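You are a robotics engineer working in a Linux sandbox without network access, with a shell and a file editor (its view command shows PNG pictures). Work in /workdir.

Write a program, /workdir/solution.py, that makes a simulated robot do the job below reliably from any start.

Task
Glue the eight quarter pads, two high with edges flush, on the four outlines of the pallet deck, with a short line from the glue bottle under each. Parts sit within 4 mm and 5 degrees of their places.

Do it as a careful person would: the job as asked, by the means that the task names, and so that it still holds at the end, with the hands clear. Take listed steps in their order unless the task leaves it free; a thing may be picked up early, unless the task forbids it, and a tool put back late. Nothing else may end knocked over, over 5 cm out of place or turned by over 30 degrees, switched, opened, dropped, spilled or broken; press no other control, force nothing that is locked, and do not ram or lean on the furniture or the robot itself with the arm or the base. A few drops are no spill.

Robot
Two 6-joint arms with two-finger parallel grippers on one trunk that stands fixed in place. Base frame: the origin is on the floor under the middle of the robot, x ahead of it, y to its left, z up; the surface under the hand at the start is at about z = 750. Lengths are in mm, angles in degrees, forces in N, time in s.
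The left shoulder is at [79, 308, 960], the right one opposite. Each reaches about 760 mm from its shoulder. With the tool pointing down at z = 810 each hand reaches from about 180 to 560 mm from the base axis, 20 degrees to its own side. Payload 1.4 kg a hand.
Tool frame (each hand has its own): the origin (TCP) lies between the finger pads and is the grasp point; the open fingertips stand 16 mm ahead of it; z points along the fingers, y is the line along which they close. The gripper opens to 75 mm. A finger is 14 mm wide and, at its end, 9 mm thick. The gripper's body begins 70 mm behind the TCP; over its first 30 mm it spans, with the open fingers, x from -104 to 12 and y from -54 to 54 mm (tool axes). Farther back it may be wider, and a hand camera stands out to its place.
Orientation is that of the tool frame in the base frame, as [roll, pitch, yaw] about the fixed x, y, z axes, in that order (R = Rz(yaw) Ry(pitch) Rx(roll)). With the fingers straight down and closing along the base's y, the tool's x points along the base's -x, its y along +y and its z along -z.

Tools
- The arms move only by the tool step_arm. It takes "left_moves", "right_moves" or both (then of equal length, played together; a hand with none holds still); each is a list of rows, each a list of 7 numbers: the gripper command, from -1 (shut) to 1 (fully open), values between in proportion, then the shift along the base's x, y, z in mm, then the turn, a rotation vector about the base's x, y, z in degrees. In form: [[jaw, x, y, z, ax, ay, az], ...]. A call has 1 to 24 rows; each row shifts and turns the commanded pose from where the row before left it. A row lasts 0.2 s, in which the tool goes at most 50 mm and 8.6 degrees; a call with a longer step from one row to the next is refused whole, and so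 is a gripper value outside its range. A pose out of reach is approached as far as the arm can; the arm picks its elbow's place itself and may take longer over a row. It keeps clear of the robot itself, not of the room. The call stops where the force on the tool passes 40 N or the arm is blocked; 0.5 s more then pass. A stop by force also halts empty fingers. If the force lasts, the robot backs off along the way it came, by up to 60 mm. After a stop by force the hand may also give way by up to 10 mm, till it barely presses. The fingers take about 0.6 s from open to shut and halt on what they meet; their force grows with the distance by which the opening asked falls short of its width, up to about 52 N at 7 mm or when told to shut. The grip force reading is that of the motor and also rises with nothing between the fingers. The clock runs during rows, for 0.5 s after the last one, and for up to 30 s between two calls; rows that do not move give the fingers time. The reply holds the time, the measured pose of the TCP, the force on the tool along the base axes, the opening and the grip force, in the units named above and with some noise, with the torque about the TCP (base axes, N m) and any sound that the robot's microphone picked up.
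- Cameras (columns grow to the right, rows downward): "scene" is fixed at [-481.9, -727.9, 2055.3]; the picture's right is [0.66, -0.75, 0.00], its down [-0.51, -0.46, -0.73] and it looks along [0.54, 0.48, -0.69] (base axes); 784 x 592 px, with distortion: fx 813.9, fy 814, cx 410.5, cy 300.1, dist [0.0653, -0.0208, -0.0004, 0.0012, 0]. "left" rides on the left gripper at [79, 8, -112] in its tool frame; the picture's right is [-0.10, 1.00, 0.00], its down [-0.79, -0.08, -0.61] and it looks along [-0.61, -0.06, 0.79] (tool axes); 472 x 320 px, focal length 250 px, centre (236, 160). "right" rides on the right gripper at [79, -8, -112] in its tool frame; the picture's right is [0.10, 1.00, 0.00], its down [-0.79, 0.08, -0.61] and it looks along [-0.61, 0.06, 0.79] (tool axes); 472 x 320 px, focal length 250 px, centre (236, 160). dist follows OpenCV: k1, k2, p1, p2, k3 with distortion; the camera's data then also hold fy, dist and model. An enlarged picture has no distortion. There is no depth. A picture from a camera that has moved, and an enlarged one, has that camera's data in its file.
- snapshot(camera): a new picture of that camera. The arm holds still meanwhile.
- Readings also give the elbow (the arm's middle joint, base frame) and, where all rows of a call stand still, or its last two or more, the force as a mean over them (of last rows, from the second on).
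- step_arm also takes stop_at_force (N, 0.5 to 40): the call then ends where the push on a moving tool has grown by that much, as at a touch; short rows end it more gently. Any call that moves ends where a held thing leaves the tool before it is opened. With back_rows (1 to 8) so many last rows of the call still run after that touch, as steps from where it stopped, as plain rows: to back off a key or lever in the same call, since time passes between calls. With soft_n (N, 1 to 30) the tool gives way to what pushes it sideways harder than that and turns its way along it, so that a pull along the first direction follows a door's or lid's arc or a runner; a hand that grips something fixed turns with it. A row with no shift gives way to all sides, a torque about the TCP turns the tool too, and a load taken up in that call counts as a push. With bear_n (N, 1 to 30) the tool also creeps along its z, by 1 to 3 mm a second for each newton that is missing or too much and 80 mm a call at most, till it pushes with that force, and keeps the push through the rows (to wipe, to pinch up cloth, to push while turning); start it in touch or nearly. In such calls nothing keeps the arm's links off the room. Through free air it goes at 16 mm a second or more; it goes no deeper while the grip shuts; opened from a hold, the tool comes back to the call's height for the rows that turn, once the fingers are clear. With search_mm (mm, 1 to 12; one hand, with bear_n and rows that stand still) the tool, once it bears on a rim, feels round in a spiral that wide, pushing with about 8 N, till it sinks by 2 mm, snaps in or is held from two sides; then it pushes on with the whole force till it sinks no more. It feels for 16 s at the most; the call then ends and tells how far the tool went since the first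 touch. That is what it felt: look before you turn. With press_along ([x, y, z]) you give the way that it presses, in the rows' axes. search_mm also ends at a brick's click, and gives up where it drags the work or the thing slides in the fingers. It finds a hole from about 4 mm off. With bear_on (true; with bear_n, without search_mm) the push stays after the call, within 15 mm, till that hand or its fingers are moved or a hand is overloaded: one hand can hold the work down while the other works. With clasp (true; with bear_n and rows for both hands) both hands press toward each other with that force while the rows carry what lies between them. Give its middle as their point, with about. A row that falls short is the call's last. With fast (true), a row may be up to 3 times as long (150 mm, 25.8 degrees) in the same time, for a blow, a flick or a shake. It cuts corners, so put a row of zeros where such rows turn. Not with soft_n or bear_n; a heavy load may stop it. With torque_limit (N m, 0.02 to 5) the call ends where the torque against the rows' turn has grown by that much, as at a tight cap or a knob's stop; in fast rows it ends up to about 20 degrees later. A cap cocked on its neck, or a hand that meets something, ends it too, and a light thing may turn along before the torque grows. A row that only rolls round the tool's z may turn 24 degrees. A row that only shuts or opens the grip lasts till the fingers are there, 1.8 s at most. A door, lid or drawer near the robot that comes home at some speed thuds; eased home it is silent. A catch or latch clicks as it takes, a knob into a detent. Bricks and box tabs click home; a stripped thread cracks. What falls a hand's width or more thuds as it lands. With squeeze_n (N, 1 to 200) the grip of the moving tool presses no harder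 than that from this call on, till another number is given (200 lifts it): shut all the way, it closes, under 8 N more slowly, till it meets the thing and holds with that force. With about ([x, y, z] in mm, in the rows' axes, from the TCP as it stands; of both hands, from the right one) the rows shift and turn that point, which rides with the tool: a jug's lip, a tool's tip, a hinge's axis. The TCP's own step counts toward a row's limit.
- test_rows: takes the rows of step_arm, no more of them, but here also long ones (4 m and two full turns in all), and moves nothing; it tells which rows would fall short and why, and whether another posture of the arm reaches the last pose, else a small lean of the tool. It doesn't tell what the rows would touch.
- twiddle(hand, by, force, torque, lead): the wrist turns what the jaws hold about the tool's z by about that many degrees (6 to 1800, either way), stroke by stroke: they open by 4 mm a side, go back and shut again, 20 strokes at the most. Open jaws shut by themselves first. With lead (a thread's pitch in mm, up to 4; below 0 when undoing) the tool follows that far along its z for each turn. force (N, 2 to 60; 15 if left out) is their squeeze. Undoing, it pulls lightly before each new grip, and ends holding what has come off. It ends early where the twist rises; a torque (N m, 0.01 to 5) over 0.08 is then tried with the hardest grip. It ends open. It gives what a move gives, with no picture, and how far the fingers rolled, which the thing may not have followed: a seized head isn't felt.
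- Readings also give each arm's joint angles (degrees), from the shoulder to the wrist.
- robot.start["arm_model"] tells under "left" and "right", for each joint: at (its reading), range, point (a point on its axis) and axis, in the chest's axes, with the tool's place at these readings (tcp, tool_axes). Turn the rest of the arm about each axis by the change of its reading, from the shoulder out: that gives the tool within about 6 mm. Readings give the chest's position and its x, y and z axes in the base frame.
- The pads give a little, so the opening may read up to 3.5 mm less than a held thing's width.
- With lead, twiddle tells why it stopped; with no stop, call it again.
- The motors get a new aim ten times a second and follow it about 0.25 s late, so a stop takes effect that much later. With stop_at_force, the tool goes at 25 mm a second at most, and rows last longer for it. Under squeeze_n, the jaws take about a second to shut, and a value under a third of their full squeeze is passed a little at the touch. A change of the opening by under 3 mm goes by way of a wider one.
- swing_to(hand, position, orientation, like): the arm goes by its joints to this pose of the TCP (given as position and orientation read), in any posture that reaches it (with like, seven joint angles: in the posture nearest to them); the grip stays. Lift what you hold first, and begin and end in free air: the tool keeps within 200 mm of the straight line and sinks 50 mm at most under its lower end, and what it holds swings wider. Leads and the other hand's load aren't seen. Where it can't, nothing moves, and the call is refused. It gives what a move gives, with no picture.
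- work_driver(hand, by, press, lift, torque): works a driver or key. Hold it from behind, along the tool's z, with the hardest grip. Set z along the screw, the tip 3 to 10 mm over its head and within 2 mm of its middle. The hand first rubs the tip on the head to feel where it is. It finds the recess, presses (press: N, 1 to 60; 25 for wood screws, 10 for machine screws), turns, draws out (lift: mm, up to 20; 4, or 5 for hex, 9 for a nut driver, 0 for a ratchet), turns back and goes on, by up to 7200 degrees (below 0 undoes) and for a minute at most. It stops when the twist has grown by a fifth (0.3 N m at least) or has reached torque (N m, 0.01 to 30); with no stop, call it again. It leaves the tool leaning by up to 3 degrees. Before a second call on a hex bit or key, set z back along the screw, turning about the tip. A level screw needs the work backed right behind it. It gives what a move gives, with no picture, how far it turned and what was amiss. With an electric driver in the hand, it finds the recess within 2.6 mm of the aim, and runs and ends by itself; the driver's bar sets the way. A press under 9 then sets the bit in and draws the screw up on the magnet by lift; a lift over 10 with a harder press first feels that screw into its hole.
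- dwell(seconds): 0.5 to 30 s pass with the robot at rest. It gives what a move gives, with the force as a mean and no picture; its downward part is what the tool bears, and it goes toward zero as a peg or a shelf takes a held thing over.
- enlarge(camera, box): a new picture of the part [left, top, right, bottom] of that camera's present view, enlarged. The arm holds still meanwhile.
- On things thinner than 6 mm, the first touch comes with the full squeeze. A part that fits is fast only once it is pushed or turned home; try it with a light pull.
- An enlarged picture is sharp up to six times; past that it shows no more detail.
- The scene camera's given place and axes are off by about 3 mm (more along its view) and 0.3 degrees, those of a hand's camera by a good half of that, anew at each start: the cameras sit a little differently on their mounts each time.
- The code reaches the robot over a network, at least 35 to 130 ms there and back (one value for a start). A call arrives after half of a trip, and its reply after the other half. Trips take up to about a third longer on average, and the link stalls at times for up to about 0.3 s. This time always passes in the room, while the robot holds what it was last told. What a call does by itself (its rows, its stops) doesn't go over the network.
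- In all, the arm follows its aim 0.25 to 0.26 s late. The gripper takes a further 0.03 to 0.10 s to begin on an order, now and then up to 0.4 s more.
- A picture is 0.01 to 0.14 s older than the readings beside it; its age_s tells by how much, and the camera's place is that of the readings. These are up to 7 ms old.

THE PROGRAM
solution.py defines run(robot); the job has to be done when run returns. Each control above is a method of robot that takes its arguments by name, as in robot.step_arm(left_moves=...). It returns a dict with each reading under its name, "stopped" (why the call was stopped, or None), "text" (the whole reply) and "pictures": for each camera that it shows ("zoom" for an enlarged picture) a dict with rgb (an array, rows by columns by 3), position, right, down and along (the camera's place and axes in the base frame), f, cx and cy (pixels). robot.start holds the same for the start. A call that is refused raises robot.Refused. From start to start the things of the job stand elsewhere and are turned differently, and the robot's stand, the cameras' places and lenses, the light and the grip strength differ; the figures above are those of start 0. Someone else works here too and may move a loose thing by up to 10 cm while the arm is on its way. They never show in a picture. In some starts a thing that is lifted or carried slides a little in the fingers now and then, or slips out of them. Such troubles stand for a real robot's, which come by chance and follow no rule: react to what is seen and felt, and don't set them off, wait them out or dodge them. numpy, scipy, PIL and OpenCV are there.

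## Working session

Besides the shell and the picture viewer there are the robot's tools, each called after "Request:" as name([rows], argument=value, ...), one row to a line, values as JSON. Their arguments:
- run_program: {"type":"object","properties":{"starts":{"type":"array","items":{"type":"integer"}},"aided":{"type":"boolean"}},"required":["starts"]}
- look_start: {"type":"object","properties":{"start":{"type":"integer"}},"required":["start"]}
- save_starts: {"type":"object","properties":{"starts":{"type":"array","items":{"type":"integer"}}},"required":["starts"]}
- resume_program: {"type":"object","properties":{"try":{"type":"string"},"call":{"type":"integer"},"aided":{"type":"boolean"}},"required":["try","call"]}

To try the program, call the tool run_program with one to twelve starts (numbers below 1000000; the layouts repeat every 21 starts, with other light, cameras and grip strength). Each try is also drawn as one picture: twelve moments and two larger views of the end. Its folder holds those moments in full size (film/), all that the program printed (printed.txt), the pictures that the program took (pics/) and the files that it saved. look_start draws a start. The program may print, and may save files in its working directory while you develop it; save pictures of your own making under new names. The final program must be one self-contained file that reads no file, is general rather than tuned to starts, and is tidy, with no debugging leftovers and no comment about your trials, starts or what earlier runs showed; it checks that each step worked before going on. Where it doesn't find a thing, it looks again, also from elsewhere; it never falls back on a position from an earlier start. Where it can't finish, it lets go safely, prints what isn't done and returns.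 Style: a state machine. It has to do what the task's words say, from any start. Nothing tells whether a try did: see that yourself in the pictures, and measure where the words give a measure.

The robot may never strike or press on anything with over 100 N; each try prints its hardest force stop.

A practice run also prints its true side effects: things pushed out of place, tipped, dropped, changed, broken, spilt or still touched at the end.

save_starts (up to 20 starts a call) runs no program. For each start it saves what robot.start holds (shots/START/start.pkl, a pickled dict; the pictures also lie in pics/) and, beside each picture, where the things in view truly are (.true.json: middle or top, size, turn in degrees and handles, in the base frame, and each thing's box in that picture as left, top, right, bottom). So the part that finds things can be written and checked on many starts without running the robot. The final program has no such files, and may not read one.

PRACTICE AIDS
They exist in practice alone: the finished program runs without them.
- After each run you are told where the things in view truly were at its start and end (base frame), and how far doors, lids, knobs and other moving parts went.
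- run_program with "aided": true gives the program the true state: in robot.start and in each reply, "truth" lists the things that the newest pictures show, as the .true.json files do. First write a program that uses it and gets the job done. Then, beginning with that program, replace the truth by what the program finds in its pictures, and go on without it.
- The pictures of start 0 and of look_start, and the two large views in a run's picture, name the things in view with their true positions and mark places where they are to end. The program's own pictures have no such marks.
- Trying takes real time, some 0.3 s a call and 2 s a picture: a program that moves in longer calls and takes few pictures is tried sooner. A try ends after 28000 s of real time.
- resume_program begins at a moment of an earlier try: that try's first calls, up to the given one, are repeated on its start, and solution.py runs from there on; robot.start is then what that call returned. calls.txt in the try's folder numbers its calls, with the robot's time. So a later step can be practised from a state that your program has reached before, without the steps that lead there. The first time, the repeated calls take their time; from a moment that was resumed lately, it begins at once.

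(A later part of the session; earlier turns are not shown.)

Request:
run_program(starts=[1,2,5,6,21,25])

```text
start 1: the program ran to its end; ended at 1529 s after 756 calls; force stops 0; side effects: none; picture: runs/050_start1/film.png
truly, at the start (base frame, mm): quarter pad middle [310.0, -164.0, 765.0], turned -19.0 degrees; quarter pad middle [299.0, 409.0, 765.0], turned -85.0 degrees; quarter pad middle [423.0, -177.0, 765.0], turned -88.0 degrees; quarter pad middle [377.0, 374.0, 765.0], turned -86.0 degrees; quarter pad middle [534.0, -126.0, 765.0], turned -118.0 degrees; quarter pad middle [619.0, 269.0, 765.0], turned -87.0 degrees; quarter pad middle [637.0, -94.0, 765.0], turned 86.0 degrees; quarter pad middle [497.0, 416.0, 765.0], turned 115.0 degrees; short wall middle [314.0, 655.0, 808.0], turned -90.0 degrees; short wall middle [347.0, 655.0, 808.0], turned -90.0 degrees; white divider middle [380.0, 655.0, 800.0], turned -90.0 degrees; long wall middle [413.0, 655.0, 808.0], turned -90.0 degrees; long wall middle [446.0, 655.0, 808.0], turned -90.0 degrees; corner post middle [545.0, 590.0, 821.0], turned 180.0 degrees; corner protector middle [445.0, -452.0, 830.0], turned 10.0 degrees; pallet deck middle [415.0, 120.0, 765.0], turned -90.0 degrees
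truly, at the end (base frame, mm): quarter pad middle [354.0, 30.0, 788.0], turned 90.0 degrees; quarter pad middle [354.0, 208.0, 788.0], turned 90.0 degrees; quarter pad middle [476.0, 209.0, 818.0], turned 90.0 degrees; quarter pad middle [354.0, 30.0, 818.0], turned 90.0 degrees; quarter pad middle [476.0, 30.0, 788.0], turned -90.0 degrees; quarter pad middle [355.0, 208.0, 819.0], turned -90.0 degrees; quarter pad middle [551.0, -42.0, 781.0], turned 92.0 degrees; quarter pad middle [474.0, 208.0, 788.0], turned 90.0 degrees; short wall middle [314.0, 655.0, 808.0], turned -90.0 degrees; short wall middle [347.0, 655.0, 808.0], turned -90.0 degrees; corner protector middle [445.0, -452.0, 830.0], turned 10.0 degrees; white divider middle [380.0, 655.0, 800.0], turned -90.0 degrees; long wall middle [413.0, 655.0, 808.0], turned -90.0 degrees; long wall middle [446.0, 655.0, 808.0], turned -90.0 degrees; skew-cut single-ply offcut middle [572.0, -642.0, 925.0], turned 51.0 degrees; corner post middle [545.0, 590.0, 821.0], turned 180.0 degrees
bring_pad: dropped by the harness
A pad has fallen on the glue and sticks 2 mm and 1 degrees off its place.
bring_pad: dropped by the harness
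bring_pad: dropped by the harness
set_down: dropped by the harness
set_down: dropped by the harness
bring_pad: dropped by the harness
bring_pad: dropped by the harness
bring_pad: dropped by the harness
take_up_pad: the fingers shut to 30 mm, not on the pad
bring_pad: dropped by the harness
Not done: 1 of the eight pads aren't glued on.
cpu 194 time 1529

start 2: the program ran to its end; ended at 361 s after 162 calls; force stops 0; side effects: none; picture: runs/050_start2/film.png
truly, at the start (base frame, mm): quarter pad middle [310.0, -187.0, 765.0], turned 136.0 degrees; quarter pad middle [307.0, 505.0, 765.0], turned 40.0 degrees; quarter pad middle [423.0, -108.0, 765.0], turned -85.0 degrees; quarter pad middle [425.0, 451.0, 765.0], turned -105.0 degrees; quarter pad middle [502.0, -101.0, 765.0], turned -88.0 degrees; quarter pad middle [607.0, 195.0, 765.0], turned -67.0 degrees; quarter pad middle [614.0, -50.0, 765.0], turned -172.0 degrees; quarter pad middle [601.0, 424.0, 765.0], turned 33.0 degrees; corner protector middle [445.0, -402.0, 830.0], turned 10.0 degrees; short wall middle [314.0, 705.0, 808.0], turned -90.0 degrees; short wall middle [347.0, 705.0, 808.0], turned -90.0 degrees; white divider middle [380.0, 705.0, 800.0], turned -90.0 degrees; long wall middle [413.0, 705.0, 808.0], turned -90.0 degrees; long wall middle [446.0, 705.0, 808.0], turned -90.0 degrees; pallet deck middle [415.0, 170.0, 765.0], turned -90.0 degrees; corner post middle [545.0, 640.0, 821.0], turned 180.0 degrees
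truly, at the end (base frame, mm): quarter pad middle [307.0, 505.0, 765.0], turned 40.0 degrees; quarter pad middle [476.0, 259.0, 788.0], turned -90.0 degrees; quarter pad middle [425.0, 451.0, 765.0], turned -105.0 degrees; quarter pad middle [502.0, -101.0, 765.0], turned -88.0 degrees; quarter pad middle [607.0, 195.0, 765.0], turned -67.0 degrees; quarter pad middle [491.0, 78.0, 788.0], turned -93.0 degrees; quarter pad middle [601.0, 424.0, 765.0], turned 33.0 degrees; short wall middle [314.0, 705.0, 808.0], turned -90.0 degrees; corner protector middle [445.0, -402.0, 830.0], turned 10.0 degrees; short wall middle [347.0, 705.0, 808.0], turned -90.0 degrees; white divider middle [380.0, 705.0, 800.0], turned -90.0 degrees; long wall middle [413.0, 705.0, 808.0], turned -90.0 degrees; long wall middle [446.0, 705.0, 808.0], turned -90.0 degrees; skew-cut single-ply offcut middle [572.0, -592.0, 925.0], turned 51.0 degrees; corner post middle [545.0, 640.0, 821.0], turned 180.0 degrees
bring_pad: dropped by the harness
A pad has fallen on the glue and sticks 16 mm and 4 degrees off its place.
Not done: 7 of the eight pads aren't glued on.
cpu 51 time 361

start 5: the program ran to its end; ended at 1248 s after 577 calls; force stops 1, the hardest at 40 N; side effects: pl deck tipped; pl deck on the floor; pl pad3 on the floor; pl pad6 on the floor; picture: runs/050_start5/film.png
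truly, at the start (base frame, mm): quarter pad middle [326.0, -95.0, 765.0], turned -95.0 degrees; quarter pad middle [301.0, 478.0, 765.0], turned -55.0 degrees; quarter pad middle [405.0, -49.0, 765.0], turned -92.0 degrees; quarter pad middle [405.0, 458.0, 765.0], turned -96.0 degrees; quarter pad middle [500.0, -33.0, 765.0], turned -114.0 degrees; quarter pad middle [492.0, 491.0, 765.0], turned -79.0 degrees; quarter pad middle [687.0, 4.0, 765.0], turned 171.0 degrees; quarter pad middle [616.0, 464.0, 765.0], turned -96.0 degrees; corner protector middle [445.0, -352.0, 830.0], turned 10.0 degrees; short wall middle [314.0, 755.0, 808.0], turned -90.0 degrees; short wall middle [347.0, 755.0, 808.0], turned -90.0 degrees; white divider middle [380.0, 755.0, 800.0], turned -90.0 degrees; pallet deck middle [415.0, 220.0, 765.0], turned -90.0 degrees; long wall middle [413.0, 755.0, 808.0], turned -90.0 degrees; long wall middle [446.0, 755.0, 808.0], turned -90.0 degrees; corner post middle [545.0, 690.0, 821.0], turned 180.0 degrees
truly, at the end (base frame, mm): quarter pad middle [326.0, -95.0, 765.0], turned -95.0 degrees; quarter pad middle [402.0, 298.0, 773.0], turned -87.0 degrees; quarter pad middle [412.0, 459.0, 765.0], turned -94.0 degrees; quarter pad middle [351.0, 128.0, 773.0], turned -90.0 degrees; quarter pad middle [343.0, 570.0, 765.0], turned 180.0 degrees; quarter pad middle [553.0, 574.0, 765.0], turned -91.0 degrees; corner protector middle [445.0, -352.0, 830.0], turned 10.0 degrees; long wall middle [423.0, 755.0, 808.0], turned -90.0 degrees; long wall middle [446.0, 755.0, 808.0], turned -90.0 degrees; skew-cut single-ply offcut middle [572.0, -542.0, 925.0], turned 51.0 degrees
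bring_pad: dropped by the harness
bring_pad: dropped by the harness
take_up_pad: the fingers shut to 0 mm, not on the pad
draw_lines: the left hand doesn't get to its place
draw_lines: the left hand doesn't get to its place
draw_lines: the left arm was stopped: stopped in row 3 (left hand): the force on the tool passed its limit at 40 N (the readings are from after the stop); the commanded pose is now the measured one
inspect_glue: a pose is out of the right arm's reach
bring_pad: the deck isn't where it was
recover: dropped by the harness
A pad has fallen on the glue and sticks 21 mm and 1 degrees off its place.
Not done: 7 of the eight pads aren't glued on.
cpu 151 time 1248

start 6: the program ran to its end; ended at 6422 s after 3330 calls; force stops 2, the hardest at 40 N; side effects: pl deck tipped; picture: runs/050_start6/film.png
truly, at the start (base frame, mm): quarter pad middle [283.0, -62.0, 765.0], turned -94.0 degrees; quarter pad middle [312.0, 444.0, 765.0], turned -119.0 degrees; quarter pad middle [438.0, -122.0, 765.0], turned -61.0 degrees; quarter pad middle [414.0, 444.0, 765.0], turned -90.0 degrees; quarter pad middle [649.0, -170.0, 765.0], turned 66.0 degrees; quarter pad middle [498.0, 528.0, 765.0], turned -80.0 degrees; quarter pad middle [686.0, -8.0, 765.0], turned -103.0 degrees; quarter pad middle [599.0, 462.0, 765.0], turned -89.0 degrees; short wall middle [314.0, 705.0, 808.0], turned -90.0 degrees; short wall middle [347.0, 705.0, 808.0], turned -90.0 degrees; white divider middle [380.0, 705.0, 800.0], turned -90.0 degrees; long wall middle [413.0, 705.0, 808.0], turned -90.0 degrees; long wall middle [446.0, 705.0, 808.0], turned -90.0 degrees; corner protector middle [445.0, -402.0, 830.0], turned 10.0 degrees; corner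 post middle [545.0, 640.0, 821.0], turned 180.0 degrees; pallet deck middle [415.0, 170.0, 765.0], turned -90.0 degrees
truly, at the end (base frame, mm): quarter pad middle [367.0, 396.0, 765.0], turned 180.0 degrees; quarter pad middle [414.0, -55.0, 765.0], turned 0.0 degrees; quarter pad middle [649.0, -170.0, 765.0], turned 66.0 degrees; quarter pad middle [487.0, 419.0, 765.0], turned 90.0 degrees; quarter pad middle [686.0, -8.0, 765.0], turned -103.0 degrees; quarter pad middle [599.0, 462.0, 765.0], turned -89.0 degrees; short wall middle [314.0, 705.0, 808.0], turned -90.0 degrees; short wall middle [347.0, 705.0, 808.0], turned -90.0 degrees; corner protector middle [445.0, -402.0, 830.0], turned 10.0 degrees; white divider middle [380.0, 705.0, 800.0], turned -90.0 degrees; long wall middle [413.0, 705.0, 808.0], turned -90.0 degrees; long wall middle [446.0, 705.0, 808.0], turned -90.0 degrees; skew-cut single-ply offcut middle [572.0, -592.0, 925.0], turned 51.0 degrees; corner post middle [545.0, 640.0, 821.0], turned 180.0 degrees
bring_pad: dropped by the harness
bring_pad: the deck isn't where it was
bring_pad: the deck isn't where it was
bring_pad: the deck isn't where it was
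inspect_glue: a pose is out of the right arm's reach
draw_lines: the left arm was stopped: stopped in row 4 (left hand): the force on the tool passed its limit at 40 N (the readings are from after the stop); the commanded pose is now the measured one
return_bottle: the right hand doesn't get to its place
inspect_glue: a pose is out of the right arm's reach
draw_lines: the left arm was stopped: stopped in row 4 (left hand): the force on the tool passed its limit at 40 N (the readings are from after the stop); the commanded pose is now the measured one
Not done: 7 of the eight pads aren't glued on.
cpu 291 time 6422

start 21: the program ran to its end; ended at 1188 s after 598 calls; force stops 0; side effects: none; picture: runs/050_start21/film.png
truly, at the start (base frame, mm): quarter pad middle [353.0, -152.0, 765.0], turned 53.0 degrees; quarter pad middle [382.0, 396.0, 765.0], turned -126.0 degrees; quarter pad middle [452.0, -242.0, 765.0], turned 92.0 degrees; quarter pad middle [637.0, 153.0, 765.0], turned 180.0 degrees; quarter pad middle [550.0, -166.0, 765.0], turned -70.0 degrees; quarter pad middle [515.0, 412.0, 765.0], turned 123.0 degrees; quarter pad middle [694.0, -111.0, 765.0], turned 11.0 degrees; quarter pad middle [634.0, 294.0, 765.0], turned 85.0 degrees; short wall middle [364.0, 655.0, 808.0], turned -90.0 degrees; short wall middle [397.0, 655.0, 808.0], turned -90.0 degrees; white divider middle [430.0, 655.0, 800.0], turned -90.0 degrees; long wall middle [463.0, 655.0, 808.0], turned -90.0 degrees; corner protector middle [495.0, -452.0, 830.0], turned 10.0 degrees; long wall middle [496.0, 655.0, 808.0], turned -90.0 degrees; corner post middle [595.0, 590.0, 821.0], turned 180.0 degrees; pallet deck middle [465.0, 120.0, 765.0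], turned -90.0 degrees
truly, at the end (base frame, mm): quarter pad middle [404.0, 33.0, 788.0], turned -90.0 degrees; quarter pad middle [402.0, 209.0, 788.0], turned 90.0 degrees; quarter pad middle [527.0, 209.0, 819.0], turned 90.0 degrees; quarter pad middle [529.0, 32.0, 788.0], turned 91.0 degrees; quarter pad middle [526.0, 32.0, 818.0], turned 91.0 degrees; quarter pad middle [526.0, 208.0, 788.0], turned -90.0 degrees; quarter pad middle [404.0, 33.0, 819.0], turned 90.0 degrees; quarter pad middle [404.0, 209.0, 818.0], turned 90.0 degrees; short wall middle [364.0, 655.0, 808.0], turned -90.0 degrees; short wall middle [397.0, 655.0, 808.0], turned -90.0 degrees; white divider middle [430.0, 655.0, 800.0], turned -90.0 degrees; long wall middle [463.0, 655.0, 808.0], turned -90.0 degrees; corner protector middle [495.0, -452.0, 830.0], turned 10.0 degrees; long wall middle [496.0, 655.0, 808.0], turned -90.0 degrees
bring_pad: dropped by the harness
A pad has fallen on the glue and sticks 3 mm and 1 degrees off its place.
bring_pad: dropped by the harness
bring_pad: dropped by the harness
set_down: dropped by the harness
lower_pad: dropped by the harness
bring_pad: dropped by the harness
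A pad has fallen on the glue and sticks 1 mm and 1 degrees off its place.
All eight pads are glued on.
cpu 182 time 1188

start 25: the program ran to its end; ended at 267 s after 117 calls; force stops 0; side effects: none; picture: runs/050_start25/film.png
truly, at the start (base frame, mm): quarter pad middle [646.0, 306.0, 765.0], turned 137.0 degrees; quarter pad middle [23.0, 619.0, 765.0], turned -43.0 degrees; quarter pad middle [547.0, 155.0, 765.0], turned -82.0 degrees; quarter pad middle [88.0, 496.0, 765.0], turned -90.0 degrees; quarter pad middle [434.0, 128.0, 765.0], turned -52.0 degrees; quarter pad middle [215.0, 758.0, 765.0], turned 5.0 degrees; quarter pad middle [640.0, 438.0, 765.0], turned -29.0 degrees; quarter pad middle [478.0, 603.0, 765.0], turned 97.0 degrees; pallet deck middle [315.0, 414.0, 765.0], turned -45.0 degrees; corner post middle [74.0, 837.0, 821.0], turned -135.0 degrees; foam-tipped glue bottle middle [506.0, 477.0, 839.0], turned -45.0 degrees; long wall middle [-65.0, 791.0, 808.0], turned -45.0 degrees; short wall middle [-112.0, 744.0, 808.0], turned -45.0 degrees; white divider middle [-88.0, 767.0, 800.0], turned -45.0 degrees; long wall middle [-42.0, 814.0, 808.0], turned -45.0 degrees; short wall middle [-135.0, 721.0, 808.0], turned -45.0 degrees
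truly, at the end (base frame, mm): quarter pad middle [646.0, 306.0, 765.0], turned 137.0 degrees; quarter pad middle [23.0, 619.0, 765.0], turned -43.0 degrees; quarter pad middle [547.0, 155.0, 765.0], turned -82.0 degrees; quarter pad middle [88.0, 496.0, 765.0], turned -90.0 degrees; quarter pad middle [393.0, 395.0, 788.0], turned 62.0 degrees; quarter pad middle [215.0, 758.0, 765.0], turned 5.0 degrees; quarter pad middle [640.0, 438.0, 765.0], turned -29.0 degrees; quarter pad middle [478.0, 603.0, 765.0], turned 97.0 degrees; pallet deck middle [315.0, 415.0, 765.0], turned -45.0 degrees; foam-tipped glue bottle middle [503.0, 477.0, 839.0], turned -44.0 degrees; corner post middle [74.0, 837.0, 821.0], turned -135.0 degrees; long wall middle [-65.0, 791.0, 808.0], turned -45.0 degrees; long wall middle [-42.0, 814.0, 808.0], turned -45.0 degrees; short wall middle [-112.0, 744.0, 808.0], turned -45.0 degrees; white divider middle [-88.0, 767.0, 800.0], turned -45.0 degrees; short wall middle [-135.0, 721.0, 808.0], turned -45.0 degrees
bring_pad: dropped by the harness
A pad has fallen on the glue and sticks 28 mm and 73 degrees off its place.
Not done: 8 of the eight pads aren't glued on.
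cpu 29 time 267
```

```bash
cd /workdir/runs; for r in 050_start5 050_start6; do echo $r; awk '/DROPPED/{f=1} f' $r/trace.txt | cut -c1-125 | head -34; done; echo; tail -32 050_start1/trace.txt | cut -c1-125
```

```text
050_start5
 303.7 #144   DROPPED pad [490. 136. 814.]
 305.4 #145 !! trouble dropped by the harness
 305.4 #145 == recover left
 309.2 #147 == set_down left
 324.7 #154   short 0.0 3.0 row 1: the arm can't take that pose from this posture
 327.4 #157 == pick left [521. 480.] t-10 b-0 r0 y-0 -> 1 15
 335.1 #160 == pick left [308. 483.] t-0 b-0 r0 y-0 -> 2 0
 353.0 #169 == gauge_pad left
 353.0 #170   hand [-0.29 -0.03  0.29 -0.25  0.18 -0.21] 52.2 (81, 92)
 353.0 #170 == bring_pad left
 356.8 #171   DROPPED pad [361. 311. 834.]
 360.2 #172 !! trouble dropped by the harness
 360.2 #172 == recover left
 365.5 #175 == seek_pad left
 378.4 #182   fallen False [0.89 0.78 0.75 0.69 0.85 0.72]
 378.4 #182 == seek_pad left
 404.5 #189   fallen [-196.   55.   18.   20.   39.  173.] [1.05 1.11 0.85 0.99 0.98 1.19]
 404.5 #189 == take_up_pad left
 437.3 #198 !! trouble the fingers shut to 0 mm, not on the pad
 437.3 #198 == recover left
 442.5 #201 == seek_pad left
 456.7 #208   fallen [-90. 100.  35.  -7.  30. 175.] [1.02 0.92 1.   0.79 0.77 1.08]
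 456.7 #208 == take_up_pad left
 479.1 #212 == set_down left
 486.0 #214   RESYNC [ 0.2 -0.2  1.5  3.1 -1.5  5.4] [-0.   0.2 -0.7  0.3  0.4  0.2]
 497.4 #222 == survey right
 506.5 #223   RESYNC [-1.3 -1.8  4.5 -7.1 -0.8 -6.4] [-0.1  0.6 -1.3 -0.3  1.3 -1.5]
 519.5 #232   RESYNC [ 0.  -0.5  1.7 -0.6 -0.4 -0.7] [-0.8 -0.9  0.3 -1.2  0.4 -1.6]
 525.6 #236 pads [(513, -29, 5), (417, 465, 9), (341, -92, 4), (698, 12, 5), (322, 465, 2), (623, 603, 2)] bottle [607.19 136
 525.6 #236 == survey left
 538.9 #237   RESYNC [ 0.1  0.7 -1.7  1.7 -2.1  0.6] [-0.1  0.3 -0.8 -0.7  0.1 -0.5]
 547.9 #242   RESYNC [-0.8  0.8 -1.5  2.3 -0.4 -0.7] [-0.2  0.3 -1.2 -0.2  0.7 -0.6]
 561.0 #249 pads [(513, -29, 7), (417, 465, 10), (341, -92, 5), (698, 12, 6), (623, 603, 3)] bottle [607.19 136.62]
 561.0 #249 == survey left
050_start6
 303.6 #158   DROPPED pad [480.  72. 796.]
 305.1 #159 !! trouble dropped by the harness
 305.1 #159 == recover left
 308.8 #161 == set_down left
 320.6 #169 == pick left [318. 440.] t-10 b-0 r0 y-0 -> 1 15
 338.4 #180 == gauge_pad left
 338.4 #181   hand [-1.53 -0.05 -1.89  0.04  0.54  0.03] 52.2 (63, 92)
 338.4 #181 == bring_pad left
 343.1 #183   sight None 31 153 err 
 345.0 #185   sight None 29 166 err 
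 345.0 #185 !! trouble the deck isn't where it was
 345.0 #185 == recover left
 348.3 #187 == set_down left
 359.8 #194 == pick left [523. 431.] t-0 b12 r0 y-0 -> 1 25
 372.6 #202 == gauge_pad left
 372.6 #203   hand [-1.27  0.04 -5.06  0.23  0.81 -0.02] 51.9 (79, 92)
 372.6 #203 == bring_pad left
 376.7 #205   sight None 29 131 err 
 378.5 #207   sight None 33 136 err 
 378.5 #207 !! trouble the deck isn't where it was
 378.5 #207 == recover left
 381.9 #209 == set_down left
 395.4 #217 == pick right [ 438. -127.] t10 b-0 r0 y-0 -> 3 8
 412.4 #226 == gauge_pad right
 412.4 #227   hand [-0.94 -0.66 -0.44  0.07  0.04  0.25] 52.2 (91, 92)
 412.4 #227 == bring_pad right
 418.9 #229   sight None 52 166 err 
 420.8 #231   sight None 53 154 err 
 420.8 #231 !! trouble the deck isn't where it was
 420.8 #231 == recover right
 424.3 #233 == set_down right
 435.4 #240 == take_bottle left
 452.5 #247   hand [ 2.6   0.09 -0.22 -0.19  0.82  0.17] 41.0 (33, 33)
 452.5 #247 == draw_lines left

1322.8 #655 laid 3 [ 0.51 -0.38 45.    0.    0.   -0.1 ]
1322.8 #655 == check_pad left
1322.8 #656   sight [ 0.9  0.2  1.  -0.1  0.  -0.2] 97 99 err 
1322.8 #656 == survey right
1344.3 #667 pads [(490, 365, 5)] bottle [591.91  21.31]
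1344.3 #667 == survey right
1374.8 #680 pads [(490, 366, 6)] bottle [591.91  21.31]
1374.8 #680 == survey right
1404.3 #693 pads [(490, 366, 8)] bottle [591.91  21.31]
1404.3 #693 == take_bottle right
1418.9 #702   hand [ 0.8  -0.76 -2.19  0.24  0.77 -0.08] 40.5 (28, 29)
1418.9 #702 == draw_lines right
1422.2 #704   hand [ 0.36 -0.51 -2.04  0.02 -0.22  0.18] 40.5 (29, 29)
1439.7 #711 == return_bottle right
1442.5 #713   hand [ 0.64 -0.79 -2.19  0.07  0.3   0.11] 40.5 (27, 29)
1453.3 #721   hand [ 0.55 -1.12 -2.04  0.07  0.34  0.11] 40.5 (27, 30)
1457.0 #724 == inspect_glue right
1459.8 #726   sight [ 1.2  0.7  0.5  0.1  0.  -0.2] 165 181 err 
1459.8 #726   glue 67 972
1459.8 #726 == pick left [490. 366.] t-0 b-0 r0 y-0 -> 2 5
1480.9 #736 == gauge_pad left
1480.9 #737   hand [ 0.51  0.16  0.66  0.12  0.25 -0.23] 52.1 (76, 92)
1480.9 #737 == bring_pad left
1484.7 #739   sight [ 0.3  1.  -0.   0.  -0.   0.1] 101 111 err [ 1.53  0.21 46.59  0.26 -0.45  0.06]
1487.3 #741   sight [ 0.1  1.3 -0.   0.  -0.   0.1] 92 99 err [ 0.55  3.28  9.75  1.33 -0.31  0.1 ]
1488.8 #742 == lower_pad left
1490.8 #745   sight [ 0.2  1.4 -0.   0.  -0.   0.1] 84 88 err [ 0.08  2.18  3.7   0.75 -0.25  0.1 ]
1493.5 #748   sight [ 0.4  0.5 -0.1  0.  -0.   0.1] 101 103 err [-0.35  1.03  0.17  0.06  0.07  0.12]
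1493.5 #748 == fix_pad left
1507.3 #753 laid 2 [-0.35  1.03 45.    0.    0.    0.12]
1507.3 #753 == check_pad left
1507.3 #754   sight [ 0.4  0.9 -0.1  0.1 -0.1  0.1] 131 142 err 
```

```bash
cd /workdir; ls; ls src dev; wc -l src/*
```

```text
dev
pics
runs
shots
solution.py
src
start0
tmp
dev:
__pycache__
an1.pkl
an1.py
an2.py
an3.py
an4.py
an5.py
b_collect.py
b_test.py
b_test2.py
build.sh
cal.pkl
dropdata.py
e.py
e1.py
e2.py
e_bond.py
e_bond2.py
e_truth.py
ed.py
f1.py
f2.py
f3.py
f4.py
f5.py
fallen.py
g1.py
g2.py
g3.py
g4.py
g_collect.py
g_show.py
g_test.py
job.py
job_old.py
l_collect.py
l_test.py
l_test2.py
l_test3.py
l_test4.py
layouts.py
lib0.py
lint.py
logwrap.py
m1.py
m10.py
m11.py
m2.py
m3.py
m4.py
m5.py
m6.py
m7.py
m8.py
m9.py
m_collect.py
m_lib.py
reach.py
rect.py
resume.py
s_test.py
score.py
t1.py
t10.py
t11.py
t12.py
t13.py
t14.py
t15.py
t16.py
t17.py
t18.py
t19.py
t2.py
t20.py
t21.py
t22.py
t23.py
t24.py
t25.py
t26.py
t27.py
t28.py
t29.py
t3.py
t30.py
t31.py
t32.py
t33.py
t34.py
t35.py
t36.py
t37.py
t38.py
t39.py
t4.py
t40.py
t41.py
t42.py
t43.py
t44.py
t45.py
t46.py
t47.py
t48.py
t49.py
t5.py
t50.py
t51.py
t52.py
t53.py
t54.py
t55.py
t56.py
t6.py
t7.py
t8.py
t9.py
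t_cal.py
t_deck0.py
t_det.py
t_det2.py
t_plan.py
t_sight.py
util.py
vis0.py
x_body.py
x_collect.py
x_dropdata.py
x_dropper.py
x_droprun.py
x_exp1.py
x_far.py
x_look.py
x_plate.py
x_probe.py
x_run.py
x_side.py
x_steps.py
x_tmp.py

src:
10_base.py
20_vision.py
30_arm.py
40_plan.py
50_job.py
   252 src/10_base.py
   451 src/20_vision.py
   352 src/30_arm.py
   538 src/40_plan.py
   577 src/50_job.py
  2170 total
```

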